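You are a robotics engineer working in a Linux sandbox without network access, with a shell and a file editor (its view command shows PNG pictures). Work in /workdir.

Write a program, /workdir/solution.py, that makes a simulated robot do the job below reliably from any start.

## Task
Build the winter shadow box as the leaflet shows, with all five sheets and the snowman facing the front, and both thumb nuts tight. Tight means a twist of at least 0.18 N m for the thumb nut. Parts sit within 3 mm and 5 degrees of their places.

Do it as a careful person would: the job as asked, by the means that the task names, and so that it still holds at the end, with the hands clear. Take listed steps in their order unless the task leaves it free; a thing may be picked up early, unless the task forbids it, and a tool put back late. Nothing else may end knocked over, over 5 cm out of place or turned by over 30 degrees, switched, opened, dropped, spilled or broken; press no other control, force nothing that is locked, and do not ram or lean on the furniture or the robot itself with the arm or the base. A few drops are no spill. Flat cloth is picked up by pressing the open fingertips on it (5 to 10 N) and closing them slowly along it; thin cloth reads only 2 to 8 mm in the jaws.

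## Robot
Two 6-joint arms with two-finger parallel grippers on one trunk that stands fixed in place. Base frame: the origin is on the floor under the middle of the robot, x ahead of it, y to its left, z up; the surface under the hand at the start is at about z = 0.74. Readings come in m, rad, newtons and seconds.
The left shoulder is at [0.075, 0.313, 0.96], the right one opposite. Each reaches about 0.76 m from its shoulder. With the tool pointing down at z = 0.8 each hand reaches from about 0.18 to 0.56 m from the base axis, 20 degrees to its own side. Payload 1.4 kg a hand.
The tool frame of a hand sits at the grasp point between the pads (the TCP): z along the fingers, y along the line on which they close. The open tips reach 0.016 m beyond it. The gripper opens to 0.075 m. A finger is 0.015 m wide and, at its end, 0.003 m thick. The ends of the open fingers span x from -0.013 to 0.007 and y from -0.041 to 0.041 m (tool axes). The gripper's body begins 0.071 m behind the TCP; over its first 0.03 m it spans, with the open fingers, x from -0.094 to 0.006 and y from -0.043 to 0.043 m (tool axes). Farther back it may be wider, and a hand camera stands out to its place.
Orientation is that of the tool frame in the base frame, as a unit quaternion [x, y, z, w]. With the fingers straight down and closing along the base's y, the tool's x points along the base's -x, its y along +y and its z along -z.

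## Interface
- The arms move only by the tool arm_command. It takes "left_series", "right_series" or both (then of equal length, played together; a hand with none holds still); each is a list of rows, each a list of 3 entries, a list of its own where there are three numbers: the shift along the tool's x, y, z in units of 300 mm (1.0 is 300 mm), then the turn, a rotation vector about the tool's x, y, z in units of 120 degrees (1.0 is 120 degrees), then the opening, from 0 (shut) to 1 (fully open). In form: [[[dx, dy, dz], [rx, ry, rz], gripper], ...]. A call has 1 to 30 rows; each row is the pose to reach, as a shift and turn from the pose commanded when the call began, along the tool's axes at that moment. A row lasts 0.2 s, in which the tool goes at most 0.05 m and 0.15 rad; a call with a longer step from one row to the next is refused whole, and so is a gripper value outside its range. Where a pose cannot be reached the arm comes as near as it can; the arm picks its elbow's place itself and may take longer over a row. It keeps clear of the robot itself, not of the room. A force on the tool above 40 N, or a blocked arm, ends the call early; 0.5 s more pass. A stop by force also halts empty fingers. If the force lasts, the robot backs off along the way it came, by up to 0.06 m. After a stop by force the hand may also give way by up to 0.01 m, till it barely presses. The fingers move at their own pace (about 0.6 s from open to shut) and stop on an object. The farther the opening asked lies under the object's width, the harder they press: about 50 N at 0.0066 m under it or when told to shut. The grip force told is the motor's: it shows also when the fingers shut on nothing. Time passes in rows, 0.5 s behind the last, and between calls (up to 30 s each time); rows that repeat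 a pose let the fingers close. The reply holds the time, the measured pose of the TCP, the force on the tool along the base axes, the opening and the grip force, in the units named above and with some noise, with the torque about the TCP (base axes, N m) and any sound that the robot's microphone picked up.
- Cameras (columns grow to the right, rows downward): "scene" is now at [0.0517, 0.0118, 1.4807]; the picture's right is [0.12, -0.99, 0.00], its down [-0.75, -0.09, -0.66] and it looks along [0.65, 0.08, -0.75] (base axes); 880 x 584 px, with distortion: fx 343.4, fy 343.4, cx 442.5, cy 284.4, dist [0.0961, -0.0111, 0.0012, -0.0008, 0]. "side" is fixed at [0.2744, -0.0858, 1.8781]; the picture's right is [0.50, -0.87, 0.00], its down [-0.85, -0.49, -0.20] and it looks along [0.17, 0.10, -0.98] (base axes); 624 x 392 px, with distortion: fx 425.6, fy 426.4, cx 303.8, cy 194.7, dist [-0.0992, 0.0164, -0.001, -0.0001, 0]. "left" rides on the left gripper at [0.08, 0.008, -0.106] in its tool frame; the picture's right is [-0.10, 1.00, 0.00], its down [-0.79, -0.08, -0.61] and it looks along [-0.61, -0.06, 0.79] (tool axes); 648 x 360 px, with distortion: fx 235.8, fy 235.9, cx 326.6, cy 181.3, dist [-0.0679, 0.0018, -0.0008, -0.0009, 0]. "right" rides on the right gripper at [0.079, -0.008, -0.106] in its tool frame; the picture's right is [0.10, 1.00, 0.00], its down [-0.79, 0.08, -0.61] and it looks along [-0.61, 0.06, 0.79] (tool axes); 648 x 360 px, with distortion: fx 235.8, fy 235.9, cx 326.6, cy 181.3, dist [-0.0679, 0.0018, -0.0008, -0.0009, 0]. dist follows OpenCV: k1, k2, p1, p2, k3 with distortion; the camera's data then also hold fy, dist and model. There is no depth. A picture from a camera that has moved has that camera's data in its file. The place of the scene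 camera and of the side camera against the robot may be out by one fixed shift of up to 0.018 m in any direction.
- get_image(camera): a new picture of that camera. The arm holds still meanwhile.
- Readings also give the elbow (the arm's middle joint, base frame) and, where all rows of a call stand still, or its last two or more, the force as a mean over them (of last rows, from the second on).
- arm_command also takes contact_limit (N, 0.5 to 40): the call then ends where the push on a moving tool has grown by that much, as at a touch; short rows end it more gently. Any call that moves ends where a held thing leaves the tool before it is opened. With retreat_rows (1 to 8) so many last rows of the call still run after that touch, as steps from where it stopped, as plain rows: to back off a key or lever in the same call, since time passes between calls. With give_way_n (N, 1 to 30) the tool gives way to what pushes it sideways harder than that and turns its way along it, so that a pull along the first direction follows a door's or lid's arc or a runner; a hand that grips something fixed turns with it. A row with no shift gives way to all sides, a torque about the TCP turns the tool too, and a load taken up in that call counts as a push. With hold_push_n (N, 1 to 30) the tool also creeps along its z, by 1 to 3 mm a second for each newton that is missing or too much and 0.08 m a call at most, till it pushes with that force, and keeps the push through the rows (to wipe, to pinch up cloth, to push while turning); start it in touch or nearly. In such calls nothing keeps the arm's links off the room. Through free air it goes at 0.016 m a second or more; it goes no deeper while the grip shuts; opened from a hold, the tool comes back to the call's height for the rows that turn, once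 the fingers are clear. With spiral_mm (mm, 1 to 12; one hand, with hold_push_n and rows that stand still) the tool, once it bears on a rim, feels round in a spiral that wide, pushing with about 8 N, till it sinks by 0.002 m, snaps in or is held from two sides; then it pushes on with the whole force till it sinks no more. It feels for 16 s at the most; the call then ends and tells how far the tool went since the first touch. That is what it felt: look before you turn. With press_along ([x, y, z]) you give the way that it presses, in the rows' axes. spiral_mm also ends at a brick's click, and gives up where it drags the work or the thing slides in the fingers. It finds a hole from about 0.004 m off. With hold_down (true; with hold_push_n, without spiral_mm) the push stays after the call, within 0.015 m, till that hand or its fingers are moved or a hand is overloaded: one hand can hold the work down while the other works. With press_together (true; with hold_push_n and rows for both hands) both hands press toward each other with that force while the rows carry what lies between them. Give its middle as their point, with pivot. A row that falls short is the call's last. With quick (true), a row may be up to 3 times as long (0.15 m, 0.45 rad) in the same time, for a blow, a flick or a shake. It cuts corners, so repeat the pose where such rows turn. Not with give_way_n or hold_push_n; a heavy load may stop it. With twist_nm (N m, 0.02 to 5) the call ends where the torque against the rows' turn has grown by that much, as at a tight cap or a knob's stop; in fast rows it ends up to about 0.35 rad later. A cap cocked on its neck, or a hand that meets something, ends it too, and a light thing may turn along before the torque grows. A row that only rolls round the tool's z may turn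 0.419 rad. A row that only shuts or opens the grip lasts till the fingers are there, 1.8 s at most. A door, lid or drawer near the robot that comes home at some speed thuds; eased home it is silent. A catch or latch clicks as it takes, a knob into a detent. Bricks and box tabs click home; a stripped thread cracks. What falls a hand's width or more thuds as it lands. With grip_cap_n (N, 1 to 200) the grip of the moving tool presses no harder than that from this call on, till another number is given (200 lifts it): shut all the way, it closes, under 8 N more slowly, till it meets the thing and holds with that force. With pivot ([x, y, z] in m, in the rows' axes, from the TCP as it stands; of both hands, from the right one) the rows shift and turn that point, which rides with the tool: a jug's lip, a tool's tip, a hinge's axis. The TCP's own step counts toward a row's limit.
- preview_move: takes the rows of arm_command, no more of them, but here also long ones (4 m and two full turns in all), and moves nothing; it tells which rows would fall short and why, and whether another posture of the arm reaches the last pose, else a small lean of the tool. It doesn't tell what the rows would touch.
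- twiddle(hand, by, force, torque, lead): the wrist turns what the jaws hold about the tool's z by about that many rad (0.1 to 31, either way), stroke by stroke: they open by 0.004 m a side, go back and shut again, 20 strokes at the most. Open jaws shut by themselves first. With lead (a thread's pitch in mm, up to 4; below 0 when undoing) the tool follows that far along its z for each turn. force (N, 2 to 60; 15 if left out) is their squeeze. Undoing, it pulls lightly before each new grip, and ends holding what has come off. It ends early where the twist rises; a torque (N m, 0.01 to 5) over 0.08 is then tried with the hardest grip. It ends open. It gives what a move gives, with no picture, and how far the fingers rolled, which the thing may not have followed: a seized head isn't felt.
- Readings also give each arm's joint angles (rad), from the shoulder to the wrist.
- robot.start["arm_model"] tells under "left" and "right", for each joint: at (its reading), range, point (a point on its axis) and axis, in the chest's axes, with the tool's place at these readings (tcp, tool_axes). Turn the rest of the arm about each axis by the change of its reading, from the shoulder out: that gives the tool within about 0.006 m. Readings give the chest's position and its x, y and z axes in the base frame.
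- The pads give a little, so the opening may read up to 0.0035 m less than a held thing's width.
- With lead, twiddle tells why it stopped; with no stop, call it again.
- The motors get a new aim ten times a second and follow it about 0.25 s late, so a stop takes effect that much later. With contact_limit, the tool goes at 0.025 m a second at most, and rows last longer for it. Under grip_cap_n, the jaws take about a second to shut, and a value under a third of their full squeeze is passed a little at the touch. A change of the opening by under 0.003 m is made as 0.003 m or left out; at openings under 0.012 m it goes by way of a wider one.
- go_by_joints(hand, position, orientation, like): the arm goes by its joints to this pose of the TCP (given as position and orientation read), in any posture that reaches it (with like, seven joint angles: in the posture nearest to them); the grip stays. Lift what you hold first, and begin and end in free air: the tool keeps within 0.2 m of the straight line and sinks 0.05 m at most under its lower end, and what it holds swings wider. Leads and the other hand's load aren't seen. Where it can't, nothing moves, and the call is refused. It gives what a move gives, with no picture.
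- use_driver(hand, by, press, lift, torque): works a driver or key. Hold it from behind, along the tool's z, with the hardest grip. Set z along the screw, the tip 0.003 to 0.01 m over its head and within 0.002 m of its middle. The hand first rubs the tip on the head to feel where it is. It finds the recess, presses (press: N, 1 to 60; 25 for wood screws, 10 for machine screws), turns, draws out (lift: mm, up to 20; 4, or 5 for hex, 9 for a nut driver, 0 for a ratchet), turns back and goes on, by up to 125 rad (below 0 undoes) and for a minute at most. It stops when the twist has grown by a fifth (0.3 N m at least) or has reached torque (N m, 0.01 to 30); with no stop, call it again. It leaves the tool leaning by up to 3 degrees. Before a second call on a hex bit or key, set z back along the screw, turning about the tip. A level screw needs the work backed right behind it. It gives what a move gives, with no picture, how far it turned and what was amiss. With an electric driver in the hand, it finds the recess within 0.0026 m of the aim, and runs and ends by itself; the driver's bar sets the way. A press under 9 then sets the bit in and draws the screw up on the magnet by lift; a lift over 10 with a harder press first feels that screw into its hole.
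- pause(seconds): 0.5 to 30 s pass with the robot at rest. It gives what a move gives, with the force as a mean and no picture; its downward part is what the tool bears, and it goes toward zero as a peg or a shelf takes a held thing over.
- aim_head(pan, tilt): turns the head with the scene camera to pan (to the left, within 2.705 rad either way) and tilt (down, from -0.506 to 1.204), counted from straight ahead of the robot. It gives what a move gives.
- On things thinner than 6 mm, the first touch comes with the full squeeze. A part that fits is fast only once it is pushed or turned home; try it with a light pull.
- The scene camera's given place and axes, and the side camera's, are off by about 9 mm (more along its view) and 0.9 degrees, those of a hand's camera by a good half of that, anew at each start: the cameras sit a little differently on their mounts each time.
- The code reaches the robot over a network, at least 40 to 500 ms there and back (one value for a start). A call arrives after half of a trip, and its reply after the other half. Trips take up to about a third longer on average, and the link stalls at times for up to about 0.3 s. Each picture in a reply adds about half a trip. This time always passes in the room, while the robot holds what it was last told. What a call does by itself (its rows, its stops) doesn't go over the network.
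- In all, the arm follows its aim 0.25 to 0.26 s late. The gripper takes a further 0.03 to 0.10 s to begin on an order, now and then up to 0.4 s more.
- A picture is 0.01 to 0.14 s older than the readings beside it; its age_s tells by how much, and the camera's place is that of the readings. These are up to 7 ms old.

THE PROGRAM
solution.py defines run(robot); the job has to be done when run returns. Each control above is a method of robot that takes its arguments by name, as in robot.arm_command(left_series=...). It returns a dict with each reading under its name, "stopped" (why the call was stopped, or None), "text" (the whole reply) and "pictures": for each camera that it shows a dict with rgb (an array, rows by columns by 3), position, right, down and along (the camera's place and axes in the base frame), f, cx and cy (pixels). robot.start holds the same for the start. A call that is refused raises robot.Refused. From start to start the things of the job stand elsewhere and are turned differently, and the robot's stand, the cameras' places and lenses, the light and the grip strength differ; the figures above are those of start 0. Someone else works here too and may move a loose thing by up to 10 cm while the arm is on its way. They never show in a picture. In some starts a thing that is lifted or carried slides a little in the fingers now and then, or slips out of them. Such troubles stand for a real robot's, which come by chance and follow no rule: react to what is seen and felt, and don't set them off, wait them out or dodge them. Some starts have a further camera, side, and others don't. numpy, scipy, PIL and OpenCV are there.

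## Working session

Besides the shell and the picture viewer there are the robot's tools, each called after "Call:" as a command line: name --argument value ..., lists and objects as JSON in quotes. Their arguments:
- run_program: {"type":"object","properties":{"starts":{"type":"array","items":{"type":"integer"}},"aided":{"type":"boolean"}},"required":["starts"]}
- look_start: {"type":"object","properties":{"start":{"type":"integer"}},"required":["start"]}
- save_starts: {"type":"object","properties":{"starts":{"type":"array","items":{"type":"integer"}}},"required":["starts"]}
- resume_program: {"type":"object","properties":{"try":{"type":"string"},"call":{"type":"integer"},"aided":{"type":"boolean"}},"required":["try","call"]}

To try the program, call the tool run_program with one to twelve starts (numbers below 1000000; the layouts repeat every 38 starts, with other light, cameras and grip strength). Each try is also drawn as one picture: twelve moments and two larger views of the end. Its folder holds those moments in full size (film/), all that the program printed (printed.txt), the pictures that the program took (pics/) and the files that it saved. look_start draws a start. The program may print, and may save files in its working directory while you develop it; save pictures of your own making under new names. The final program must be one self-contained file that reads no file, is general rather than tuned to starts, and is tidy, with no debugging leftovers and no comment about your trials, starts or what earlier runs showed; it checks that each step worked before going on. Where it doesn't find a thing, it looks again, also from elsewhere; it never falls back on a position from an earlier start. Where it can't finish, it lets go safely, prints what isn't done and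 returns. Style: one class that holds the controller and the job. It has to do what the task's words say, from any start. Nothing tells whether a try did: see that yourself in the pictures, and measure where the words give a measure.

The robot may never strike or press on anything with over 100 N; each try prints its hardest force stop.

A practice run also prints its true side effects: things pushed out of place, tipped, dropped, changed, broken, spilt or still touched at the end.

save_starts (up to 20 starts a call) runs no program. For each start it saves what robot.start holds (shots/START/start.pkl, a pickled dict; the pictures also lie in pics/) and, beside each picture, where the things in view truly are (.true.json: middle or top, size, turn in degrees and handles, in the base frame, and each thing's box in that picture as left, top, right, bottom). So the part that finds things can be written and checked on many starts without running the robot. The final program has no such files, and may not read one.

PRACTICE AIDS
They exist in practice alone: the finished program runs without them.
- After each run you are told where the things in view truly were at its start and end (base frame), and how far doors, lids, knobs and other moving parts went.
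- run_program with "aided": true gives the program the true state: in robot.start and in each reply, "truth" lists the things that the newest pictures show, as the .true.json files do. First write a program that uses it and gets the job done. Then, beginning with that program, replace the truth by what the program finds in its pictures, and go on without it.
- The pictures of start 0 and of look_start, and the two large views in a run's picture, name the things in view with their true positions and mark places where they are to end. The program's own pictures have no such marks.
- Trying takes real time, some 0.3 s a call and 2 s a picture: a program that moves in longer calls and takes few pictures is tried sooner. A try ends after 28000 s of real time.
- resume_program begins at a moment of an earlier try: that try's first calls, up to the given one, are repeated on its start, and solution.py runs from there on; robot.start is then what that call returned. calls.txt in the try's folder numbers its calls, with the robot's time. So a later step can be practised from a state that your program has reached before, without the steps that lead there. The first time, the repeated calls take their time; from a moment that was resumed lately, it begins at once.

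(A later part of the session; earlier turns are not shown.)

```bash
cd /workdir && for r in 061_start239 061_start240 073_start413 073_start419 073_start421 073_start422 073_start423; do echo "## $r"; ./lr $r | grep -A4 "^rested" | cut -c1-120 | grep -v "^--" | head -10; done; diff <(sed -n '/def rest_and_measure/,/def look_from_hand/p' final_v1.py) <(sed -n '/def rest_and_measure/,/def look_from_hand/p' src/i_handle.py)
```

```text
## 061_start239
rested 0.008214422597006887 [-0.  -0.3  0.8]
held first nut  0.69 42 [ 0.  -0.1  0.   3.4 -1.7  0. ] TRUE [-2.6  0.7 -1.2] yaw -76 vs 19.8 tilt 0 vs 1
hover [ 0.9 -0.9 12.7 -2.2 -1.8 -0.5]
lowered [ 1.4 -1.   5.5 -0.5 -2.2  0.8]
held first nut  0.81 42 [ 0.  -0.  -0.   0.3  6.5 -0.1] TRUE [-0.3 -0.1  0.3] yaw -77 vs 20.0 tilt 0 vs 0
rested 0.10094677858683099 [-0.4 -0.8 -0.5]
held second nut  0.81 32 [ 0.1  0.2 -0.4  0.6 11.  -0.5] TRUE [ 0.9 -0.5 -1.4] yaw 76 vs 79.7 tilt 3 vs 1
hover [-0.  -0.1 13.1  0.6 -0.3  2.6]
lowered [-0.7  0.6  6.7  2.3  1.6  0.9]
held second nut  1.0 31 [ 0.2  0.3 -0.5 -0.5 40.8 -0.6] TRUE [ 1.2  0.1 -0.8] yaw 76 vs 80.1 tilt 0 vs 3
## 061_start240
rested 0.0036703733693457252 [ 0.3 -0.5 -0.1]
held first nut  1.0 32 [ 0.1  0.1 -0.2  0.4 -1.8  0.1] TRUE [-0.6 -1.8 -0.5] yaw -5 vs -0.0 tilt 1 vs 0
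hover [ 0.3  0.4 17.1  0.7 10.3 -0.7]
lowered [-0.7 -0.7  8.7 -0.8  1.   0.1]
held first nut  1.0 32 [ 0.1  0.  -0.1  1.  -3.8  0.2] TRUE [-1.1 -1.  -0.4] yaw -5 vs 0.0 tilt 1 vs 0
rested -0.007193451379407634 [-1.2 -0.9 -0.2]
held second nut  0.9 31 [ 0.1 -0.1 -0.2  2.2  9.  -0.1] TRUE [-1.9 -0.4  0.1] yaw 79 vs 79.7 tilt 1 vs 1
hover [-0.8 -0.4 11.8  7.2  6.6 -2.5]
lowered [ 0.1 -1.3  5.2 -3.6 -3.2 -4.5]
held second nut  0.97 31 [ 0.1 -0.  -0.1  1.2 15.5 -0. ] TRUE [-0.9 -1.   0.3] yaw 79 vs 79.7 tilt 0 vs 1
## 073_start413
rested -0.006149740612841015 [-0.2  0.1  0.1]
held first nut  0.94 36 [ 0.2 -0.1 -0.4 -3.9 -0.1 -0.2] TRUE [ 1.   1.  -0.5] yaw 37 vs 40.2 tilt 1 vs 1
hover [ 0.2 -0.2 15.4  0.5 -0.8  2.1]
lowered [-0.   0.5  5.3  4.7  0.7 -1. ]
held first nut  1.0 37 [ 0.2 -0.  -0.1 -1.4 24.1 -0.1] TRUE [0.6 0.1 0.2] yaw 37 vs 39.9 tilt 0 vs 2
rested 0.062075411908722344 [ 0.5 -0.9 -0.6]
held second nut  1.0 34 [ 0.2 -0.1 -0.1  0.2 -1.7  0.4] TRUE [ 0.8 -0.  -1.9] yaw -9 vs 20.2 tilt 1 vs 0
hover [-0.1 -0.  15.4 -0.3 -1.2  1.4]
lowered [-0.2 -0.3  9.6 -0.1  0.2  0.2]
held second nut  1.0 34 [ 0.1 -0.2 -0.1 -0.2  2.   0.4] TRUE [ 0.5 -0.3 -1.7] yaw -10 vs 19.8 tilt 1 vs 0
## 073_start419
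rested -0.006201801080351288 [-0.1  0.4  0.5]
held first nut  0.81 32 [  0.1  -0.2  -0.3  -0.4 -14.1  -0.3] TRUE [-0.2 -0.3 -0.9] yaw 132 vs 140.0 tilt 0 vs 1
hover [-0.3 -0.3 15.3 -2.   3.5 -0.9]
lowered [-0.4 -0.   5.1 -0.8 -0.8 -1.6]
held first nut  0.97 32 [ 0.  -0.1 -0.1  1.2  6.3 -0. ] TRUE [-0.5 -0.1  0.6] yaw 132 vs 139.9 tilt 0 vs 0
rested 0.03712427085179115 [-0.  -0.1  0.1]
held second nut  1.0 34 [-0.  -0.   0.1  3.3  1.8 -0.1] TRUE [-1.5 -0.3 -1.5] yaw 12 vs 19.8 tilt 1 vs 0
hover [ 0.1 -0.2 16.  -2.8  1.7 -3.5]
lowered [-0.4 -0.   5.6 -0.7  1.  -0.2]
held second nut  0.97 34 [-0.   0.   0.  -0.5  7.6 -0.1] TRUE [-0.9 -0.3 -0.4] yaw 12 vs 20.0 tilt 0 vs 0
## 073_start421
rested -0.005621837665557905 [-0.2  0.2  1.3]
held first nut  1.0 33 [ 0.1 -0.  -0.2  0.3  0.8 -0.1] TRUE [-0.1 -1.1  0.1] yaw 3 vs 0.1 tilt 1 vs 1
hover [-0.2  0.1 16.5  3.5 -0.7  2.7]
lowered [ 0.6  0.2  5.1  3.2 -0.3 -3.6]
held first nut  1.0 33 [ 0.1 -0.  -0.2 -0.9  0.1 -0.1] TRUE [-0.9 -1.   0.2] yaw 3 vs -0.3 tilt 0 vs 0
rested 0.015628496682666082 [ 0.1 -0.7  0.7]
held second nut  0.84 31 [ 0.1  0.4 -0.3  1.2 -2.8 -0.1] TRUE [-0.1  0.1 -0.6] yaw 71 vs 79.5 tilt 2 vs 0
hover [-0.2  0.4 15.4  4.2 -8.6 -2.5]
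lowered [-1.  -0.1  5.1 -0.3  0.9 -4.2]
held second nut  1.0 31 [ 0.2  0.1  0.2  0.4 18.5 -0.1] TRUE [0.4 0.1 0.1] yaw 72 vs 79.7 tilt 0 vs 1
## 073_start422
rested 0.004946650781107564 [ 0.  -0.1  0.3]
held first nut  0.94 34 [ 0.1 -0.1 -0.   1.1 -0.6  0.1] TRUE [-0.2  0.5 -0.9] yaw 42 vs 40.2 tilt 1 vs 0
hover [-0.2  0.3 13.7  5.3  0.6 -2.8]
lowered [ 0.4  0.4  6.   4.6  0.7 -0.1]
held first nut  1.0 34 [ 0.1 -0.  -0.1 -1.3 -2.5 -0.1] TRUE [-0.4  0.3 -0.1] yaw 41 vs 40.0 tilt 0 vs 0
rested -0.0009352188094453595 [0.3 0.1 1.4]
held second nut  0.88 32 [ 0.   0.  -0.  -0.3 -4.  -0. ] TRUE [-1.4 -0.4 -0.3] yaw -16 vs -19.9 tilt 1 vs 0
hover [-0.2  0.  14.1 -6.4 -4.3  0.4]
lowered [ 0.9 -0.8  4.2 -2.8 -1.5  1.8]
held second nut  1.0 32 [ 0.1  0.  -0.   0.5 -6.2  0. ] TRUE [-0.6  1.5  0.8] yaw -16 vs -19.8 tilt 0 vs 1
## 073_start423
rested -0.008821643408168711 [ 0.4 -0.6  0.1]
held first nut  0.94 32 [-0.  -0.  -0.1 -2.   2.8 -0.1] TRUE [-1.3 -0.8 -0.7] yaw 41 vs 0.0 tilt 1 vs 0
hover [-0.7 -0.9 13.7 -4.7  2.3 -2.1]
lowered [-0.3  0.2  9.4  6.5 -4.8  6.7]
held first nut  0.94 32 [-0.  -0.1 -0.1 -1.8  2.1 -0.1] TRUE [-1.4 -0.8  0.2] yaw 41 vs 0.1 tilt 0 vs 0
rested -0.008981790771940723 [-0.9 -0.3  0.4]
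held second nut  1.0 31 [-0.  -0.1 -0.   1.6  3.7  0.1] TRUE [ 0.3 -0.6 -0.5] yaw 76 vs 79.9 tilt 1 vs 0
hover [-1.1  0.3 11.9  2.1  6.3  2.6]
lowered [ 0.8 -0.7  5.5 -2.9 -3.  -0.4]
held second nut  1.0 30 [ 0.1 -0.1  0.1  2.2 -5.2  0.3] TRUE [-0.1 -0.5 -0. ] yaw 77 vs 80.0 tilt 0 vs 1
10c10,12
<         T = self.grounded(PARTS[name], view.error @ self.where(name), apply(view.error, view.pose[:3, 3]))
---
>         level = rest.goal[2, 3]
>         T = self.grounded(PARTS[name], view.error @ self.where(name), apply(view.error, view.pose[:3, 3]), [level])
>         T[2, 3] = self.table + level
12a15
>         print("DBG rested", (view.error @ self.where(name))[2, 3] * 1000 - 871, (view.error @ self.where(name) - self.where(name))[:3, 3] * 1000)
```

```bash
cd /workdir && cat > t112.py <<'EOF'
from lib import *
import sys,re
np.set_printoptions(precision=1,suppress=True,linewidth=200)
for run,hand in (('073_start417','right'),('073_start420','left')):
    txt=open(f'runs/{run}/log.txt').read(); i=txt.index('DBG rested'); ks=[int(k) for k in re.findall(r'\[\d+ p(\d+)\]',txt[i:])[:4]]
    for k in ks:
        b,v=from_pic(run,k); arm=b.arms[hand]
        print(run,k,'q',(arm.q/DEG).round(),'lead',(inverse(hand,arm.sent)-arm.q)*1000,'strain',arm.strain*1000,'lag',(arm.lag*1000).round().tolist(),'play',arm.play)
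    name='first nut'; plan=arm.plan
    for h in (0.028,0.0155,0.0045): print('   path',h,(b.solve(hand,b.tool_over(name,plan,h))-b.joints(hand))*1000)
    print('   errors',b.errors(hand)[:2]*1000, b.reserve(hand,b.tool_over(name,plan,0.0155)))
EOF
python3 t112.py
```

```text
073_start417 160 q [47. 37. 72. 42. 92.  8.] lead [ -7.5  25.1 -14.1   1.7   2.1  22.2] strain [0. 0. 0. 0. 0. 0.] lag [[5.0, 21.0, 9.0, 27.0, 4.0, 23.0], [14.0, 23.0, 32.0, 6.0, 21.0, 3.0]] play [ 1.  1. -1.  1.  1.  1.]
073_start417 161 q [46. 37. 75. 39. 92.  8.] lead [-18.9  51.1   5.    3.3 -16.5  13.5] strain [ 0.  15.1 10.1 18.3 -0.7 -0.1] lag [[5.0, 21.0, 5.0, 27.0, 4.0, 23.0], [14.0, 23.0, 32.0, 5.0, 21.0, 3.0]] play [-0.3 -1.  -0.7  1.   0.2  0.2]
073_start417 162 q [46. 37. 71. 44. 92.  9.] lead [-18.1  26.  -44.3  23.4  -4.7  20.9] strain [0. 0. 0. 0. 0. 0.] lag [[5.0, 21.0, 5.0, 28.0, 4.0, 23.0], [14.0, 23.0, 36.0, 5.0, 21.0, 3.0]] play [-0.5  0.7 -1.   1.   0.6  1. ]
073_start417 163 q [46. 37. 75. 39. 92.  8.] lead [-17.1  46.9  11.6  -0.6 -21.4   7.8] strain [ 0.  15.1 10.1 18.3 -0.7 -0.1] lag [[5.0, 21.0, 4.0, 28.0, 4.0, 23.0], [14.0, 23.0, 36.0, 5.0, 21.0, 3.0]] play [-0.7 -1.  -1.   1.  -0.7 -1. ]
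   path 0.028 [ -2.5  -2.6 -77.4  74.1   0.6   1.6]
   path 0.0155 [ -2.2   2.4 -35.7  27.5   0.7   1.8]
   path 0.0045 [ -2.    8.7  -2.1 -12.5   0.8   2. ]
   errors [[  0.1  -3.5   3.7  24.5  13.  -36.8]
 [ -3.2  -1.    0.   -1.   -1.   -0.3]] 0.646799466829191
073_start420 113 q [ 35.  16. 103.  29.  90.  -0.] lead [ -3.5  29.3  -0.2 -10.5  15.5  14.3] strain [0. 0. 0. 0. 0. 0.] lag [[4.0, 33.0, 5.0, 23.0, 17.0, 24.0], [10.0, 15.0, 35.0, 9.0, 7.0, 5.0]] play [ 1.  -0.3  0.6  0.4  0.   1. ]
073_start420 114 q [ 35.  16. 106.  27.  90.  -1.] lead [-12.3  51.2  25.5 -16.9  15.8  -1.6] strain [ 0.  12.3  9.8 19.2  0.4 -0. ] lag [[4.0, 33.0, 4.0, 23.0, 17.0, 24.0], [10.0, 15.0, 35.0, 6.0, 7.0, 5.0]] play [-0.6 -1.  -1.   1.   0.7  1. ]
073_start420 115 q [ 35.  14. 103.  30.  90.  -1.] lead [-12.5  -7.7 -37.8  23.8   9.3  10. ] strain [0. 0. 0. 0. 0. 0.] lag [[4.0, 33.0, 4.0, 23.0, 17.0, 24.0], [10.0, 15.0, 33.0, 6.0, 7.0, 5.0]] play [-0.6 -1.  -0.9  1.   0.5  1. ]
073_start420 116 q [ 35.  16. 106.  27.  90.  -0.] lead [-12.4  49.4  23.1 -13.7  12.9  14.2] strain [ 0.  12.3  9.8 19.2  0.4 -0. ] lag [[4.0, 30.0, 4.0, 23.0, 17.0, 24.0], [10.0, 15.0, 33.0, 6.0, 7.0, 5.0]] play [-0.3 -1.  -1.   1.   0.8  1. ]
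   path 0.028 [ -0.5 -20.5 -54.8  61.4  -0.4  -3.8]
   path 0.0155 [ -0.3  -7.9 -19.8  13.7  -0.3  -3.6]
   path 0.0045 [ -0.2   5.    9.2 -28.1  -0.2  -3.5]
   errors [[  5.3   7.6  -6.   65.6 -11.9 -11. ]
 [ -3.   -1.1  -0.2   0.7  -0.8  -0.5]] 1.0206307077067471
```

```bash
cd /workdir && cat > t113.py <<'EOF'
from lib import *
import sys,re
np.set_printoptions(precision=0,suppress=True,linewidth=250,legacy='1.25')
for run in sys.argv[1:]:
    V=pickle.load(open(f'runs/{run}/rec.pkl','rb'))[0]; txt=open(f'runs/{run}/log.txt').read()
    calls=dict((int(p),int(c)) for c,p in re.findall(r'\[(\d+) p(\d+)\]',txt))
    print(run)
    for k in np.linspace(8,len(V)-1,9).astype(int):
        st=pickle.loads(V[k][4]); A=st['arms']
        print('  ',k,calls.get(k),*[(h[0],((A[h].lag[0]-A[h].lag[1])*500).round().astype(int).tolist(),((A[h].lag[0]+A[h].lag[1])*500).round().astype(int).tolist()) for h in SIDE],len(st['done']))
EOF
python3 t113.py 073_start417 073_start420 073_start413 061_start240
```

```text
073_start417
   8 21 ('l', [-1, -2, 0, -2, 0, -1], [7, 20, 14, 11, 12, 13]) ('r', [0, -1, -2, -2, 0, 1], [7, 19, 14, 13, 11, 11]) 0
   35 129 ('l', [-1, 1, -1, -2, 1, -1], [6, 18, 14, 14, 12, 13]) ('r', [-1, 3, -6, 0, 3, 1], [6, 19, 13, 10, 13, 9]) 0
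   62 239 ('l', [-1, 1, -1, -2, 1, -1], [6, 18, 14, 14, 12, 13]) ('r', [-1, 1, -5, 1, 2, 1], [7, 22, 14, 13, 14, 10]) 0
   90 364 ('l', [1, -4, 0, -4, -1, 1], [7, 19, 15, 13, 13, 14]) ('r', [-1, 0, -4, 1, 1, 0], [7, 21, 15, 12, 14, 10]) 5
   117 456 ('l', [0, -1, -1, -2, -2, -1], [8, 15, 14, 11, 14, 14]) ('r', [-3, 6, -7, 3, -2, 4], [6, 22, 19, 10, 16, 11]) 6
   144 562 ('l', [0, 0, -3, 1, -1, -1], [7, 18, 14, 11, 15, 14]) ('r', [-8, 11, -18, 9, -9, 9], [10, 23, 22, 20, 15, 12]) 6
   172 711 ('l', [0, 0, -3, 1, -1, -1], [7, 18, 14, 11, 15, 14]) ('r', [-4, -1, -18, 14, -8, 10], [10, 22, 22, 18, 13, 13]) 8
   199 803 ('l', [1, 0, -3, 0, -1, 1], [8, 15, 16, 11, 15, 13]) ('r', [-8, 2, -5, 10, -8, 8], [10, 14, 15, 15, 12, 11]) 8
   227 907 ('l', [0, -4, -2, 0, -1, -1], [8, 15, 12, 12, 14, 13]) ('r', [-6, 3, -11, 10, -8, 10], [10, 21, 18, 14, 13, 13]) 8
073_start420
   8 21 ('l', [-2, -1, -2, -2, -1, -2], [8, 19, 16, 14, 13, 14]) ('r', [0, -1, -1, -2, 0, 0], [7, 19, 15, 13, 11, 10]) 0
   28 94 ('l', [-2, 1, -3, -2, -1, -1], [8, 18, 17, 15, 13, 14]) ('r', [0, -1, 0, -5, 0, -1], [6, 20, 16, 15, 12, 10]) 0
   49 170 ('l', [-2, 1, -3, -2, -1, -1], [8, 18, 17, 15, 13, 14]) ('r', [-1, -4, 1, -3, 2, 1], [6, 21, 13, 13, 13, 12]) 1
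   69 239 ('l', [-3, 1, -4, 2, 4, 8], [7, 28, 22, 21, 13, 15]) ('r', [0, -2, -1, -1, 0, 0], [6, 23, 17, 11, 15, 13]) 2
   90 351 ('l', [-1, 1, -9, 3, 5, 9], [6, 26, 18, 13, 12, 14]) ('r', [0, -2, -5, -6, -1, 1], [7, 22, 17, 17, 14, 12]) 4
   111 455 ('l', [-3, 12, -16, 10, 5, 10], [7, 25, 22, 17, 12, 14]) ('r', [0, -1, -3, -3, -1, 0], [6, 22, 17, 13, 14, 12]) 8
   131 550 ('l', [-3, 5, -14, 8, 5, 10], [7, 23, 18, 13, 12, 14]) ('r', [-1, -1, -2, -3, 0, 1], [6, 23, 15, 13, 15, 12]) 8
   152 603 ('l', [-4, 4, -13, 8, 5, 9], [7, 26, 22, 13, 12, 14]) ('r', [0, 1, -1, -2, 0, 2], [6, 22, 17, 8, 12, 11]) 8
   173 677 ('l', [-4, 3, -11, 8, 6, 8], [7, 25, 18, 13, 12, 15]) ('r', [0, -1, -2, -3, 2, 0], [4, 22, 18, 13, 11, 10]) 8
073_start413
   8 21 ('l', [-1, 1, -2, -2, -1, 1], [8, 20, 18, 13, 12, 11]) ('r', [0, 0, -2, -2, 0, 0], [7, 18, 14, 13, 11, 10]) 0
   21 60 ('l', [-1, 1, -2, -2, -1, 1], [8, 20, 18, 13, 12, 11]) ('r', [-2, -3, 0, -2, -1, -1], [7, 23, 16, 11, 11, 10]) 0
   35 135 ('l', [-1, 1, -3, -2, 0, 0], [8, 16, 18, 15, 12, 10]) ('r', [1, -1, -4, -3, 1, -1], [7, 18, 16, 13, 11, 10]) 0
   48 181 ('l', [0, -1, -4, 0, 0, 1], [9, 14, 19, 12, 12, 10]) ('r', [0, -1, -3, -1, 1, -1], [6, 21, 15, 9, 11, 10]) 2
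   62 257 ('l', [0, -3, 1, -2, 0, 0], [6, 18, 15, 10, 13, 9]) ('r', [0, -1, -3, -1, 1, -1], [6, 21, 15, 9, 11, 10]) 5
   75 296 ('l', [0, -2, -1, -2, 0, -1], [7, 20, 14, 8, 11, 12]) ('r', [0, 5, -7, -1, 0, -1], [5, 22, 18, 9, 11, 9]) 5
   89 367 ('l', [0, 1, -3, 1, 0, 0], [7, 20, 16, 8, 11, 10]) ('r', [-1, 0, -5, -2, 1, -1], [5, 20, 16, 11, 12, 10]) 8
   102 492 ('l', [1, 1, -7, 1, 0, 0], [7, 21, 18, 12, 11, 9]) ('r', [1, -1, -4, -1, 1, -1], [6, 19, 17, 11, 12, 10]) 9
   116 647 ('l', [-2, 1, -2, -1, 0, -1], [8, 17, 19, 12, 10, 9]) ('r', [5, -5, -7, 5, 1, 1], [8, 20, 18, 14, 13, 9]) 10
061_start240
   8 21 ('l', [1, -3, 0, -2, 0, -1], [6, 18, 13, 13, 13, 14]) ('r', [-1, 0, -2, -1, 0, 0], [8, 18, 14, 14, 11, 10]) 0
   21 51 ('l', [1, -3, 0, -2, 0, -1], [6, 18, 13, 13, 13, 14]) ('r', [-1, -2, -1, -2, -1, 1], [7, 20, 14, 18, 13, 12]) 0
   35 109 ('l', [1, -2, 1, -4, 0, -1], [6, 19, 14, 14, 13, 14]) ('r', [-2, -2, -3, -3, -1, 0], [8, 19, 14, 18, 12, 13]) 0
   49 176 ('l', [1, -1, -1, -2, 1, -1], [6, 18, 14, 15, 13, 13]) ('r', [-2, -4, -1, -1, -1, -3], [9, 19, 16, 20, 13, 13]) 1
   63 237 ('l', [1, -5, -3, -1, 0, 0], [6, 23, 15, 12, 13, 12]) ('r', [-1, -7, 1, -1, -1, -4], [10, 22, 17, 15, 13, 14]) 3
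   77 309 ('l', [2, -6, -1, -2, -1, -1], [6, 21, 19, 15, 13, 12]) ('r', [-1, -7, 1, -1, -1, -4], [10, 22, 17, 15, 13, 14]) 5
   91 379 ('l', [0, -2, -5, -1, -1, -2], [6, 20, 16, 14, 13, 11]) ('r', [-2, -8, 3, -4, -2, -5], [9, 23, 14, 13, 12, 14]) 8
   105 516 ('l', [0, -2, -1, -1, -1, -1], [6, 19, 15, 14, 13, 11]) ('r', [-1, -8, 9, -6, -3, -4], [10, 14, 15, 14, 12, 14]) 9
   119 672 ('l', [2, -1, 3, -3, 0, -1], [6, 20, 16, 14, 13, 10]) ('r', [-1, -2, -2, -2, -1, -1], [8, 20, 16, 12, 13, 14]) 10
```

```bash
cd /workdir && cat > b2.py <<'EOF'
def body(b):
    r=b.robot
    def cyc(tag):
        r.arm_command(left_series=[[[0.05,0.05,-0.1],[0.03,0.03,0.03],1.0]]*3)
        T=pose((0.015,0.015,-0.03),rotv(np.array([0.03]*3)*120*DEG)); s=untwist(inv(T))
        rep=r.arm_command(left_series=[[list(s[:3]/0.3),list(s[3:]/(120*DEG)),1.0]]*4); b.note(rep)
        print('Not done',tag,(inverse('left',b.arms['left'].sent)-b.arms['left'].q)*1000)
    cyc('a'); cyc('b')
    for k in range(2):
        b.regain('right'); cyc('gbj')
    for k in range(2):
        rep=r.arm_command(right_series=[[[0,0,0],[0,0,0.05*(i+1)*(-1)**k],1.0] for i in range(8)],twist_nm=0.02); b.note(rep)
        cyc('tw '+str(rep['stopped'])[-22:])
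    for k in range(2):
        rep=r.arm_command(right_series=[[[0,0.05*(i+1)*(-1)**k,0],[0,0,0],1.0] for i in range(4)],contact_limit=0.5); b.note(rep)
        cyc('cl '+str(rep['stopped'])[-22:])
    b.regain('left'); b.regain('right'); cyc('both')
    rep=r.arm_command(right_series=[[[0,0,0],[0.07*(i+1),0,0],1.0] for i in range(20)]); b.note(rep)
    cyc('short '+str('short' in rep['text']))
EOF
python3 mk.py b2.py
```

```text
(no output)
```

Call:
run_program --starts '[417]' --aided true

```text
start 417: the program ran to its end; ended at 40 s after 29 calls; force stops 0; side effects: none; picture: runs/074_start417/film.png
truly, at the start (base frame, m): night sky sheet middle [0.532, 0.223, 0.799], turned -90.0 degrees; village sheet middle [0.667, 0.223, 0.799], turned -90.0 degrees; fir wood sheet middle [0.487, 0.223, 0.799], turned -90.0 degrees; snowdrift sheet middle [0.622, 0.223, 0.799], turned -90.0 degrees; front arch sheet middle [0.577, 0.223, 0.799], turned -90.0 degrees; shadow box roof middle [0.635, -0.24, 0.764], turned -90.0 degrees; wooden snowman figure middle [0.39, -0.059, 0.752], turned -86.0 degrees; wooden fir figure middle [0.5, -0.287, 0.779], turned -162.0 degrees; thumb nut middle [0.533, -0.133, 0.755], turned -105.0 degrees; thumb nut middle [0.497, -0.24, 0.755], turned 108.0 degrees
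truly, at the end (base frame, m): night sky sheet middle [0.532, 0.223, 0.799], turned -90.0 degrees; village sheet middle [0.667, 0.223, 0.799], turned -90.0 degrees; fir wood sheet middle [0.487, 0.223, 0.799], turned -90.0 degrees; snowdrift sheet middle [0.622, 0.223, 0.799], turned -90.0 degrees; front arch sheet middle [0.577, 0.223, 0.799], turned -90.0 degrees; shadow box roof middle [0.635, -0.24, 0.764], turned -90.0 degrees; wooden snowman figure middle [0.39, -0.059, 0.752], turned -86.0 degrees; wooden fir figure middle [0.5, -0.287, 0.779], turned -162.0 degrees; thumb nut middle [0.533, -0.133, 0.755], turned -105.0 degrees; thumb nut middle [0.497, -0.24, 0.755], turned 108.0 degrees
Not done a [-11.1  -7.9 -26.3  38.    0.4 -17. ]
Not done b [-10.7  -4.3 -27.3  40.2   0.3 -15.6]
Not done gbj [ -6.4  -6.  -26.   36.2   0.5 -12.1]
Not done gbj [ -7.9  -4.5 -29.9  38.2   0.4 -15.3]
Not done tw None [ -4.9  -0.7 -33.4  39.1   1.5 -13.8]
Not done tw None [-11.3   2.  -33.9  38.6   0.4 -13. ]
Not done cl  along as the tool got [ -4.9 -13.2 -23.1  28.8   1.4   0.1]
Not done cl  along as the tool got [ -6.4 -23.5 -27.6  38.1   0.1   3.9]
Not done both [  3.9 -20.4  16.8 -14.1   1.1  11.9]
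Not done short True [ 11.2 -17.5  15.4 -14.8   2.4  18.2]
=== end call 29 clock 39.6 cpu 1
```

```bash
cd /workdir && for r in 414 415; do echo "## $r"; ./lr 073_start$r | sed -n '/=== dropped/,$p' | head -16; done; echo "## 416";  ./lr 073_start416 | sed -n '/=== dropped/,$p' | grep -v "^meetings.* 0 9" | head -50; echo "## 424";  ./lr 073_start424 | sed -n '/=== dropped/,$p' | head -8
```

```text
## 414
=== dropped call 342 clock 758.1 cpu 123
Starting over: the roof has slipped out of the fingers
find roof scene [(0.99, 0.88, 0.67, False)]
sits roof [  54.8 -231.7 -113.8] TRUE [ 2.3  1.  -0.2] yaw -179 vs 0.2 tilt 0 vs 0
plan roof 0.61 right 0.036 [ 20.   0. 123.] yaw 90 pitch 15 yaw 90 pitch 15
[347 p82] refit roof 0.66 83 [1.4 0.  0.1] TRUE [ 0.9  1.  -0.3] yaw -179 vs 0.4 tilt 0 vs 0
approach [-0.   0.7 -0.2]
[349 p83] refit roof 0.65 84 [-0.3  1.2  0.6] TRUE [ 1.2 -0.4 -0.6] yaw -179 vs 0.3 tilt 0 vs 0
approach [ 0.4 -0.   1. ]
at grasp [ 0.2  0.4  1.  -4.4 -0.1 -1.3]
gripped 0.0214 [ 0.3  0.2  1.7 -1.6 -0.5 -1.5]
find roof scene [(0.49, 0.46, 0.56, False)]
find roof scene [(0.99, 0.97, 0.77, False)]
refit roof 0.88 125 [2.  0.9 0.7] TRUE [ 0.2  0.2 -0.9] yaw -179 vs 0.2 tilt 0 vs 0
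plan roof 0.64 right 0.052 [ 20.   0. 123.] yaw 0 pitch 25 yaw 0 pitch 25
[363 p87] refit roof 0.9 134 [-0.4 -1.   1.3] TRUE [-0.1  1.1 -1.3] yaw -179 vs 0.2 tilt 0 vs 0
## 415
=== dropped call 242 clock 496.4 cpu 80
Starting over: the snowdrift has slipped out of the fingers
located snowdrift 0.44 354 [96.6  4.6 88.1] TRUE [-48.2  -2.9 -29.5] yaw -180 vs 175.3 tilt 0 vs 76
located snowdrift 0.4 530 [ 275.4 -165.7  114.6] TRUE [-275.4  115.8  -47.4] yaw -180 vs 173.6 tilt 0 vs 86
located snowdrift 0.45 1044 [ 336.6 -160.9   40.3] TRUE [-335.4  111.    28.8] yaw -180 vs -1.6 tilt 0 vs 88
sits snowdrift [ 336.6 -160.9   19.3] TRUE [-335.4  111.    28.8] yaw -180 vs -1.6 tilt 0 vs 88
rescues 133 [('right', -0.27, 0.004, array([ -0., -63.,  74.])), ('right', -0.27, 0.004, array([ -0., -63.,  60.])), ('right', -0.27, 0.004, array([ -0., -63.,  46.])), ('right', -0.27, 0.004, array([
meetings right 23 0.24863092807565623
plan snowdrift -0.27 right 0.022 [ 336.6 -160.9   40.3] yaw 88 pitch 4 yaw 88 pitch 4
[283 p76] refit snowdrift 0.17 40 [ 0.8 -0.5 -0.5] TRUE [-336.3  111.4   29.2] yaw -180 vs -1.8 tilt 0 vs 88
located snowdrift 0.57 443 [ 445.4 -172.    63.5] TRUE [-451.1  126.    26.3] yaw -180 vs 23.8 tilt 0 vs 112
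located snowdrift 0.38 642 [ 439.6 -167.6   66.3] TRUE [-445.5  121.6   23.4] yaw -180 vs 23.8 tilt 0 vs 112
located snowdrift 0.38 852 [ 431.8 -176.3   57.2] TRUE [-445.5  129.7   25.6] yaw -180 vs 13.5 tilt 0 vs 104
Starting over: the snowdrift sheet cannot be made out
During handling of the above exception, another exception occurred:
located snowdrift 0.47 439 [ 441.5 -168.8   64.9] TRUE [-448.9  123.4   25.6] yaw -180 vs 23.2 tilt 0 vs 113
## 416
=== dropped call 256 clock 560.5 cpu 85
Starting over: the snowdrift has slipped out of the fingers
located snowdrift 0.51 560 [  2.2 -35.7 110.9] TRUE [ 4.8  3.7 -8.2] yaw 180 vs -1.0 tilt 32 vs 34
located snowdrift 0.36 374 [-45.2  48.7   7.6] TRUE [ 47.2  -2.9 133.1] yaw 180 vs -84.9 tilt 32 vs 86
located snowdrift 0.42 968 [ 312.6 -171.2  126.7] TRUE [-296.8  119.5    6.1] yaw 180 vs -17.8 tilt 32 vs 77
Starting over: the snowdrift sheet cannot be made out
located snowdrift 0.38 183 [ 207.9 -123.1  185. ] TRUE [-232.5  114.   -80.1] yaw 180 vs 91.2 tilt 32 vs 38
located snowdrift 0.37 511 [ 302.7 -144.3  135.7] TRUE [-288.2   76.2   -4.2] yaw -154 vs 14.4 tilt 72 vs 93
located snowdrift 0.3 764 [ 330.7 -142.5  110. ] TRUE [-312.1   74.7   17.7] yaw -157 vs -174.0 tilt 71 vs 87
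Starting over: the snowdrift sheet cannot be made out
located snowdrift 0.78 665 [-33.  -42.5 114. ] TRUE [ 0.3  0.3 -0.5] yaw -157 vs -15.9 tilt 71 vs 71
located snowdrift 0.76 1486 [-32.9 -42.3 114.2] TRUE [ 0.   0.2 -0.4] yaw -157 vs 163.5 tilt 71 vs 71
sits snowdrift [-32.9 -42.3  93.2] TRUE [ 0.   0.2 -0.4] yaw -157 vs 163.5 tilt 71 vs 71
rescues 212 [('right', -0.07, 0.012, array([-1., 64., 60.])), ('right', -0.07, 0.012, array([-1., 64., 46.])), ('left', -0.03, 0.012, array([ -1., -22.,  94.])), ('right', 0.05, 0.012, array([-1., 22.
meetings left 4 0.709843642227862
plan snowdrift 0.09 left 0.03 [-32.9 -42.3 114.2] yaw -157 pitch -20 yaw -157 pitch -20
[365 p105] refit snowdrift 0.78 140 [-1.6 -0.3 -1. ] TRUE [1.6 0.6 0.6] yaw -157 vs 163.1 tilt 71 vs 71
approach [-1.1  1.3 -4.4]
[367 p106] refit snowdrift 0.76 137 [1.1 0.8 0.5] TRUE [ 0.4 -0.2  0.1] yaw -157 vs 163.2 tilt 71 vs 71
approach [-0.5 -0.5 -2.9]
at grasp [-1.5 -2.2  3.   6.  -6.7 -3.6]
gripped 0.0111 [-1.9 -2.7  3.8  8.  -6.9 -4.5]
meetings left 3 0.5906037876572753
located snowdrift 0.51 277 [-32.4 152.  266.7] TRUE [-2.   1.9 -5.2] yaw 33 vs 87.3 tilt 72 vs 72
plan snowdrift 0.61 right 0.022 [ 0.  0. 21.] yaw 177 pitch -44 yaw 90 pitch 25
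[384 p110] refit snowdrift 0.57 84 [ 0.8  1.7 -3.2] TRUE [-2.6  0.1 -1.9] yaw 34 vs 87.5 tilt 72 vs 72
located snowdrift 0.43 268 [-30.5 147.  276.1] TRUE [-2.6  6.3 -9.4] yaw 34 vs 88.1 tilt 72 vs 77
located snowdrift 0.7 338 [-34.  154.  264.2] TRUE [-0.4  1.5 -1.1] yaw 34 vs -92.4 tilt 72 vs 73
Starting over: no hand can carry the snowdrift from where it is
stop stopped in row 14 (left hand): the force on the tool passed its limit at 47 N (the readings are from after the stop); the commanded pose is now the measured one []
Starting over: the left hand finds no free way to [ 0.4 -0.   0.9]
Starting over: the left hand finds no free way to [ 0.4 -0.   0.9]
build failed: giving up the step: fit sheet snowdrift
empty hands failed: the left hand finds no free way to [ 0.4 -0.   0.9]
touch [33.2 10.3 19.2]
touch [-3.5 -8.   1.1]
haul 0 -0.02 [[-35.1, -11.0, 2.2], [3.6, 8.2, 2.5]] [[3.5, 0.0, -0.3], [3.5, 0.0, -0.3]]
haul 2 0.09 [[-0.4, 2.9, 2.8], [6.8, 1.2, 0.4]] [[-0.6, -0.3, -0.3], [3.4, 0.6, -0.3]]
haul 4 0.09 [[4.0, -0.7, 2.6], [15.4, 0.9, 0.5]] [[-0.2, -0.2, -0.3], [5.2, 0.7, -0.3]]
haul 6 0.09 [[1.3, 0.2, 1.5], [15.2, 0.6, 0.6]] [[0.2, -0.3, -0.3], [7.6, 0.8, -0.3]]
haul 8 0.23 [[1.0, -0.2, 2.0], [-8.8, -0.2, -1.6]] [[0.5, -0.3, -0.3], [7.2, 0.8, -0.3]]
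haul 10 0.33 [[3.5, 1.6, 2.8], [-5.3, 1.0, -1.2]] [[0.5, -0.1, -0.3], [5.4, 0.9, -0.3]]
haul 12 0.38 [[11.3, -0.6, 2.3], [-5.0, 2.5, -1.3]] [[1.6, 0.0, -0.3], [4.8, 1.1, -0.3]]
haul 14 0.44 [[10.5, -1.9, 1.6], [-3.2, 1.3, -1.3]] [[3.2, -0.1, -0.3], [3.9, 1.3, -0.3]]
haul 16 0.56 [[3.4, -1.6, 1.0], [-3.7, 0.7, -1.3]] [[4.2, -0.3, -0.3], [3.1, 1.4, -0.3]]
haul 18 0.67 [[-27.0, 13.3, -8.1], [6.6, 1.6, -1.3]] [[4.3, -0.4, -0.3], [2.4, 1.5, -0.3]]
haul 20 0.67 [[-5.3, 0.5, -1.2], [15.4, 1.5, -1.3]] [[1.2, 0.6, -0.3], [4.1, 1.7, -0.3]]
haul 22 0.67 [[-2.0, -0.7, -0.6], [15.3, 1.4, -1.2]] [[0.5, 0.6, -0.3], [6.6, 1.9, -0.3]]
haul 24 0.75 [[-0.4, 0.5, 0.1], [-31.3, 1.0, -2.3]] [[0.2, 0.5, -0.3], [9.0, 2.1, -0.3]]
haul 26 0.8 [[14.1, -1.7, 2.8], [-7.7, 0.6, -2.1]] [[0.5, 0.5, -0.3], [4.9, 2.1, -0.3]]
## 424
=== dropped call 196 clock 429.4 cpu 78
Starting over: the village has slipped out of the fingers
located village 0.8 311 [97.1 94.1 73.7] TRUE [-1.7 -0.4  0.1] yaw 83 vs -6.1 tilt 90 vs 90
located village 0.75 838 [84.9 -6.8 74.3] TRUE [-0.7  1.1 -0.2] yaw 83 vs -6.6 tilt 90 vs 90
sits village [44.9 -6.8 53.3] TRUE [-0.7  1.1 -0.2] yaw 83 vs -6.6 tilt 90 vs 90
rescues 104 [('right', -0.27, 0.004, array([  0., -63.,  20.])), ('left', -0.25, 0.004, array([ -0., -63.,  20.])), ('right', -0.19, 0.004, array([ -0. , -64.6,  20. ])), ('left', -0.19, 0.004, array(
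meetings right 23 0.32514200689022893
plan village -0.27 right 0.022 [84.9 -6.8 74.3] yaw 83 pitch -0 yaw 83 pitch -0
```

```bash
cd /workdir && echo "## 414"; ./lr 073_start414 | sed -n '/=== dropped/,$p' | sed -n '17,45p'; echo "## 424";  ./lr 073_start424 | sed -n '/=== dropped/,$p' | sed -n '9,30p'; echo "## 416 flips"; ./lg 073_start416 | grep "flip\|located" | tail -20 | sed 's/.*flip/flip/' | cut -c1-100; echo "## 418"; ./lr 073_start418 | sed -n '/=== dropped/,/=== village/p' | grep -v "^meetings.* 0 9\|^approach\|^lowered\|^at grasp\|^sits" | cut -c1-130 | head -70
```

```text
## 414
approach [-0.2  3.1  0.5]
[365 p88] refit roof 0.83 133 [-1.4  0.7  1. ] TRUE [-0.1  0.3 -1. ] yaw -179 vs 0.2 tilt 0 vs 0
approach [2.8 0.9 1.2]
approach [-1.6 -0.   0.3]
at grasp [-1.3  0.   0.9 -0.4 -2.4  2.3]
gripped 0.0354 [-1.6  0.1  1.1 -0.2 -4.7  2.5]
held roof  0.45 115 [-0.9 -0.3 -2.2  3.2 40.6 -2.1] TRUE [-1.9  0.6 -4.7] yaw 180 vs -0.2 tilt 2 vs 3
hover [ 0.2 -0.2 24.4 -1.7 -0.8 -2.3]
lowered [ 0.8  0.4  8.3  1.8 -4.5  2.6]
lowered [  2.1   0.9   4.7   6.  -11.1   0.3]
lowered [ 1.4  0.8  3.7  5.  -7.6  1. ]
lowered [ 1.3  0.5  2.8  5.7 -9.4  1.2]
refit roof 0.5 133 [ 1.5 -0.1 -3.9] TRUE [-4.9  0.1 -2.3] yaw 180 vs -0.0 tilt 0 vs 1
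refit roof 0.54 141 [ 1.2 -0.1 -4.5] TRUE [-4.7  0.  -1.8] yaw 180 vs 0.2 tilt 0 vs 1
sits roof [2.7 0.5 5.3] TRUE [-3.4 -0.  -6.3] yaw 180 vs -0.0 tilt 0 vs 1
plan roof 0.21 right 0.052 [ 20.   0. 123.] yaw -0 pitch 15 yaw 0 pitch 14
[389 p92] refit roof 0.44 133 [-0.5 -0.5 -4.5] TRUE [-3.   0.5 -1.8] yaw 180 vs 0.1 tilt 0 vs 1
find roof scene [(0.41, 0.56, 0.43, False), (0.61, 0.91, 0.11, False)]
find roof scene [(1.0, 0.85, 0.2, False)]
find roof right [(0.4, 0.56, 0.12, False)]
find roof right []
find roof right [(0.9, 0.48, 0.21, False)]
find roof left [(0.42, 0.57, 0.27, False), (0.85, 0.42, 0.12, False)]
find roof left [(0.5, 0.55, 0.22, False), (0.88, 0.67, 0.01, False)]
Starting over: the roof is nowhere to be seen
During handling of the above exception, another exception occurred:
find roof scene [(1.0, 0.86, 0.21, False)]
find roof scene [(1.0, 0.86, 0.11, False)]
find roof right []
## 424
[227 p60] refit village 0.85 104 [ 0.2  0.9 -0.1] TRUE [-1.2  0.2 -0.1] yaw 83 vs -6.9 tilt 90 vs 90
approach [ 0.2 -0.6 -0.7]
[229 p61] refit village 0.88 103 [-0.7 -0.3 -0.8] TRUE [-0.6  0.6  0.6] yaw 83 vs -7.0 tilt 90 vs 90
approach [1.8 0.3 0.8]
at grasp [ 0.8  2.9  3.8 -4.3  3.2  2.1]
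gripped 0.0089 [  2.1   2.    3.  -12.4  11.9 -30.7]
located village 0.79 429 [89.7 -5.9 72.2] TRUE [ 0.5 -0.  -0.2] yaw 83 vs -6.9 tilt 90 vs 90
located village 0.83 919 [89.5 -5.5 72.3] TRUE [ 0.8 -0.5 -0.3] yaw 83 vs -6.8 tilt 90 vs 90
rescues 65 [('left', 0.03, 0.004, array([  0. , -64.6,  20. ])), ('left', 0.04, 0.004, array([  0. , -67.5,  20. ])), ('left', 0.06, 0.004, array([  0., -63.,  20.])), ('left', 0.12, 0.004, array([  0
meetings left 13 0.6960951668473956
plan village 0.03 left 0.022 [89.5 -5.5 72.3] yaw -97 pitch -15 yaw -97 pitch -15
[265 p73] refit village 0.95 64 [-1.3 -0.2 -0.6] TRUE [ 2.1 -0.3  0.2] yaw 83 vs -7.0 tilt 90 vs 90
approach [-0.8 -2.5 -0.6]
[267 p74] refit village 0.98 48 [ 0.7  1.1 -0.6] TRUE [ 1.4 -1.3  0.8] yaw 83 vs -7.0 tilt 90 vs 90
approach [-0.9 -0.5 -1.7]
at grasp [-0.2 -0.5  2.  -0.9 -0.  -2.7]
gripped 0.0083 [ 1.  -2.   1.1  3.   5.6 -6.1]
located village 0.88 385 [132.6  -9.5  13.4] TRUE [ 0.6 -0.1 -0.2] yaw 82 vs -6.7 tilt 90 vs 90
located village 0.86 869 [132.2 -10.2  13.1] TRUE [ 1.1  0.7 -0.3] yaw 82 vs -9.0 tilt 90 vs 90
rescues 0 []
Starting over: no hand can carry the village from where it is
sits village [ 92.2 -10.2  -7.9] TRUE [ 1.1  0.7 -0.3] yaw 82 vs -9.0 tilt 90 vs 90
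## 416 flips
flip 0.0 82.60165624330708 -0.9752029338177833
flip -3.2756637930870056 82.60165624330708 1.6157509266933072
flip 0.0 -17.345760051375876 0.13279540743559065
flip -16.0 -17.345760051375887 -0.7733434003111146
located snowdrift 0.76 1486 [-32.9 -42.3 114.2] TRUE [ 0.   0.2 -0.4] yaw -157 vs 163.5 tilt 71 vs 7
flip 0.0 13.743130891344721 -0.9981240074493399
flip -1.0 13.743130891344718 2.9967659081755333
flip 0.0 6.068421622010257 -0.9987955948920366
flip -0.5 6.068421622010256 -0.9998463058341569
located snowdrift 0.51 277 [-32.4 152.  266.7] TRUE [-2.   1.9 -5.2] yaw 33 vs 87.3 tilt 72 vs 72
flip -1.0 7.620594407919214 2.991344453744029
flip 0.0 7.620594407919216 -0.999999258046752
flip -0.5 0.24630502304618732 -0.9915326798745628
flip 0.0 0.2463050230461925 -0.9998125158227132
located snowdrift 0.43 268 [-30.5 147.  276.1] TRUE [-2.6  6.3 -9.4] yaw 34 vs 88.1 tilt 72 vs 77
flip -1.5 0.05038001117417534 2.9987618099637956
flip 0.2808389663696289 0.05038001117417257 -0.9990586328365092
flip -0.5 -5.6158520243131544 -0.9999997704320737
flip 0.0 -5.615852024313152 -0.9997034066952125
located snowdrift 0.7 338 [-34.  154.  264.2] TRUE [-0.4  1.5 -1.1] yaw 34 vs -92.4 tilt 72 vs 73
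## 418
=== dropped call 194 clock 415.4 cpu 75
Starting over: the village has slipped out of the fingers
located village 0.87 518 [109.1 232.2  26. ] TRUE [-1.6  1.4  0.2] yaw -180 vs 178.8 tilt 104 vs 104
located village 0.74 1031 [108.7 232.6  27. ] TRUE [-1.1  0.9 -0.7] yaw -180 vs 177.9 tilt 104 vs 104
rescues 6 [('left', 0.78, 0.012, array([ -5.1, -64. ,  20. ])), ('left', 0.97, 0.012, array([ -0.6, -64. ,  46. ])), ('left', 0.99
meetings left 36 0.17383390529977116
plan village 0.78 left 0.03 [108.7 232.6  27. ] yaw 0 pitch 1 yaw 0 pitch 1
[223 p60] refit village 0.87 132 [ 1.4  0.9 -0.6] TRUE [-2.6  0.  -0.2] yaw -180 vs 178.2 tilt 104 vs 104
[225 p61] refit village 0.96 127 [ 0.   1.1 -0.1] TRUE [-2.5 -1.   0.1] yaw -180 vs 178.6 tilt 104 vs 104
gripped 0.0 [ 1.2 -0.1  5.  -0.6  2.2 -0.5]
located village 0.76 585 [107.6 233.5  26.4] TRUE [-0.1  0.4 -0.2] yaw -180 vs 177.7 tilt 104 vs 104
located village 0.74 1080 [107.6 234.   27.4] TRUE [-0.   0.4 -1.2] yaw -180 vs 178.3 tilt 104 vs 104
rescues 8 [('left', 0.99, 0.012, array([-5.1, 64. , 20. ])), ('left', 1.09, 0.012, array([ -6.1, -50. ,   6. ])), ('left', 1.19, 0
meetings left 51 0.15414880788124663
plan village 0.99 left 0.023 [107.6 234.   27.4] yaw -0 pitch 1 yaw -1 pitch 1
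[264 p72] refit village 0.96 136 [ 1.4 -0.3 -0.9] TRUE [-1.5  0.8 -0.5] yaw -180 vs -179.9 tilt 104 vs 104
[266 p73] refit village 0.92 132 [ 0.1  1.  -0.5] TRUE [-1.6 -0.2  0.2] yaw -180 vs -179.6 tilt 104 vs 104
gripped 0.0109 [-2.   0.2  0.9 -0.8 -6.9  3.6]
stop stopped in row 8 (left hand): the held thing left the tool; the commanded pose is now the measured one []
Starting over: the village has slipped out of the fingers
located village 0.71 498 [ 90.  227.7  29.4] TRUE [ 0.9 -0.2  1. ] yaw 179 vs -179.0 tilt 107 vs 106
located village 0.72 973 [ 89.9 227.5  29.5] TRUE [0.9 0.2 0.7] yaw 179 vs -179.3 tilt 107 vs 105
rescues 14 [('left', 0.98, 0.012, array([ -0.6, -64. ,  46. ])), ('left', 1.06, 0.012, array([ -5.1, -50. ,   6. ])), ('left', 1.0
meetings left 33 0.28148957593189083
plan village 0.98 left 0.03 [ 89.9 227.5  29.5] yaw -2 pitch -0 yaw -2 pitch -0
[301 p84] refit village 0.55 133 [-0.1 -0.6 -0.7] TRUE [1.  0.7 1.3] yaw 179 vs -178.9 tilt 107 vs 105
located village 0.83 517 [ 91.6 226.6  31.8] TRUE [-0.3  0.2 -0. ] yaw 179 vs 178.0 tilt 107 vs 107
located village 0.77 994 [ 91.  226.6  32.2] TRUE [ 0.1  0.2 -0.6] yaw 179 vs 177.0 tilt 107 vs 107
rescues 9 [('left', 1.19, 0.012, array([ -6.1, -50. ,   6. ])), ('left', 1.46, 0.012, array([ -6.4, -50. ,   6. ])), ('left', 1.51
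meetings left 7 0.5050495905053667
plan village 1.19 left 0.03 [ 91.  226.6  32.2] yaw -91 pitch 29 yaw -91 pitch 29
[329 p95] refit village 0.75 56 [-0.1  4.1  1. ] TRUE [ 0.1 -3.9 -2.2] yaw 179 vs 176.4 tilt 107 vs 106
[331 p96] refit village 0.8 59 [1.  0.9 0.9] TRUE [-0.8 -4.8 -2.7] yaw 179 vs 176.8 tilt 107 vs 107
gripped 0.0 [-2.5 -1.1 -2.5  3.7 -1.   4. ]
located village 0.82 519 [ 91.4 224.8  31.3] TRUE [-0.3  0.8 -0.3] yaw 175 vs 177.0 tilt 106 vs 106
located village 0.77 1013 [ 91.  225.4  32.3] TRUE [ 0.2  0.6 -1.3] yaw 175 vs 177.0 tilt 106 vs 106
rescues 10 [('left', 1.17, 0.012, array([ -6.1, -64. ,  20. ])), ('left', 1.47, 0.012, array([ -0.6, -64. ,  46. ])), ('left', 1.4
meetings left 32 0.23617589365827918
plan village 1.17 left 0.03 [ 91.  225.4  32.3] yaw -5 pitch 14 yaw -5 pitch 14
[371 p107] refit village 0.4 58 [-0.4  0.9  0.3] TRUE [ 0.6 -0.3 -1.7] yaw 175 vs 177.3 tilt 106 vs 106
located village 0.78 504 [ 91.3 225.   32.7] TRUE [ 0.1  0.4 -0.8] yaw 175 vs 178.4 tilt 106 vs 107
located village 0.71 1000 [ 91.1 226.   32.7] TRUE [ 0.3  0.5 -1.2] yaw 175 vs 178.9 tilt 106 vs 107
rescues 9 [('left', 1.5, 0.012, array([-6.1, 64. , 20. ])), ('left', 1.51, 0.012, array([-5.1, 64. , 20. ])), ('left', 1.69, 0.012
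meetings left 25 0.18256997796552837
plan village 1.5 left 0.023 [ 91.1 226.   32.7] yaw -5 pitch 13 yaw -5 pitch 13
[399 p118] refit village 0.91 65 [ 0.4 -0.6 -0.4] TRUE [-0.2  1.1 -1.1] yaw 175 vs 179.3 tilt 106 vs 107
[401 p119] refit village 0.0 0 [0. 0. 0.] TRUE [-0.2  1.1 -1.1] yaw 175 vs 179.3 tilt 106 vs 107
located village 0.77 502 [ 92.  225.6  30.7] TRUE [-0.8  0.3  0.5] yaw 175 vs 179.7 tilt 106 vs 107
located village 0.71 992 [ 91.2 226.3  30.9] TRUE [-0.   0.3 -0.1] yaw 175 vs -179.8 tilt 106 vs 106
rescues 11 [('left', 1.57, 0.012, array([ -5.1, -50. ,   6. ])), ('left', 1.74, 0.012, array([ -6.1, -64. ,  20. ])), ('left', 1.8
meetings left 20 0.3404870029082173
plan village 1.57 left 0.03 [ 91.2 226.3  30.9] yaw -95 pitch 17 yaw -95 pitch 17
[429 p130] refit village 0.9 58 [1.  2.3 1.2] TRUE [-1.1 -2.1 -1.5] yaw 175 vs -179.5 tilt 106 vs 106
[431 p131] refit village 1.0 58 [0.  0.7 1.2] TRUE [-1.2 -2.8 -2.9] yaw 175 vs -179.9 tilt 106 vs 105
gripped 0.0 [-0.1  1.4 -0.1 -7.4 -0.5  8.1]
located village 0.81 520 [ 93.8 226.5  29.5] TRUE [-1.7 -0.7  0.9] yaw 174 vs -179.7 tilt 106 vs 106
located village 0.76 1012 [ 92.4 223.9  32.4] TRUE [-0.2  0.5 -1.5] yaw 174 vs 175.7 tilt 106 vs 106
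rescues 10 [('left', 1.75, 0.012, array([ -6.1, -64. ,  20. ])), ('left', 1.82, 0.012, array([ -0.6, -64. ,  46. ])), ('left', 1.8
meetings left 36 0.28114086289329904
plan village 1.75 left 0.03 [ 92.4 223.9  32.4] yaw -5 pitch 14 yaw -5 pitch 14
[468 p142] refit village 0.61 64 [0.1 2.3 0.2] TRUE [-0.2 -1.8 -1.6] yaw 174 vs 176.2 tilt 106 vs 106
[470 p143] refit village 0.0 0 [0. 0. 0.] TRUE [-0.2 -1.8 -1.6] yaw 174 vs 176.2 tilt 106 vs 106
located village 0.82 499 [ 93.2 226.9  30. ] TRUE [-1.  -0.5  0.2] yaw 174 vs -178.7 tilt 106 vs 105
located village 0.79 996 [ 92.7 225.   31.6] TRUE [-0.5  0.  -0.9] yaw 174 vs 177.7 tilt 106 vs 106
Starting over: the village cannot be gripped
rescues 10 [('left', 1.63, 0.012, array([-5.1, 64. , 46. ])), ('left', 1.86, 0.012, array([-5.1, 64. , 20. ])), ('left', 1.98, 0.0
meetings left 36 0.30397654718438993
plan village 1.63 left 0.023 [ 92.7 225.   31.6] yaw -6 pitch -1 yaw -6 pitch -1
[498 p154] refit village 0.93 140 [ 2.  -0.2  0.5] TRUE [-2.5  0.3 -1.4] yaw 174 vs 178.8 tilt 106 vs 106
[500 p155] refit village 0.9 137 [ 0.3  0.5 -0.9] TRUE [-2.8 -0.2 -0.6] yaw 174 vs 179.3 tilt 106 vs 106
```

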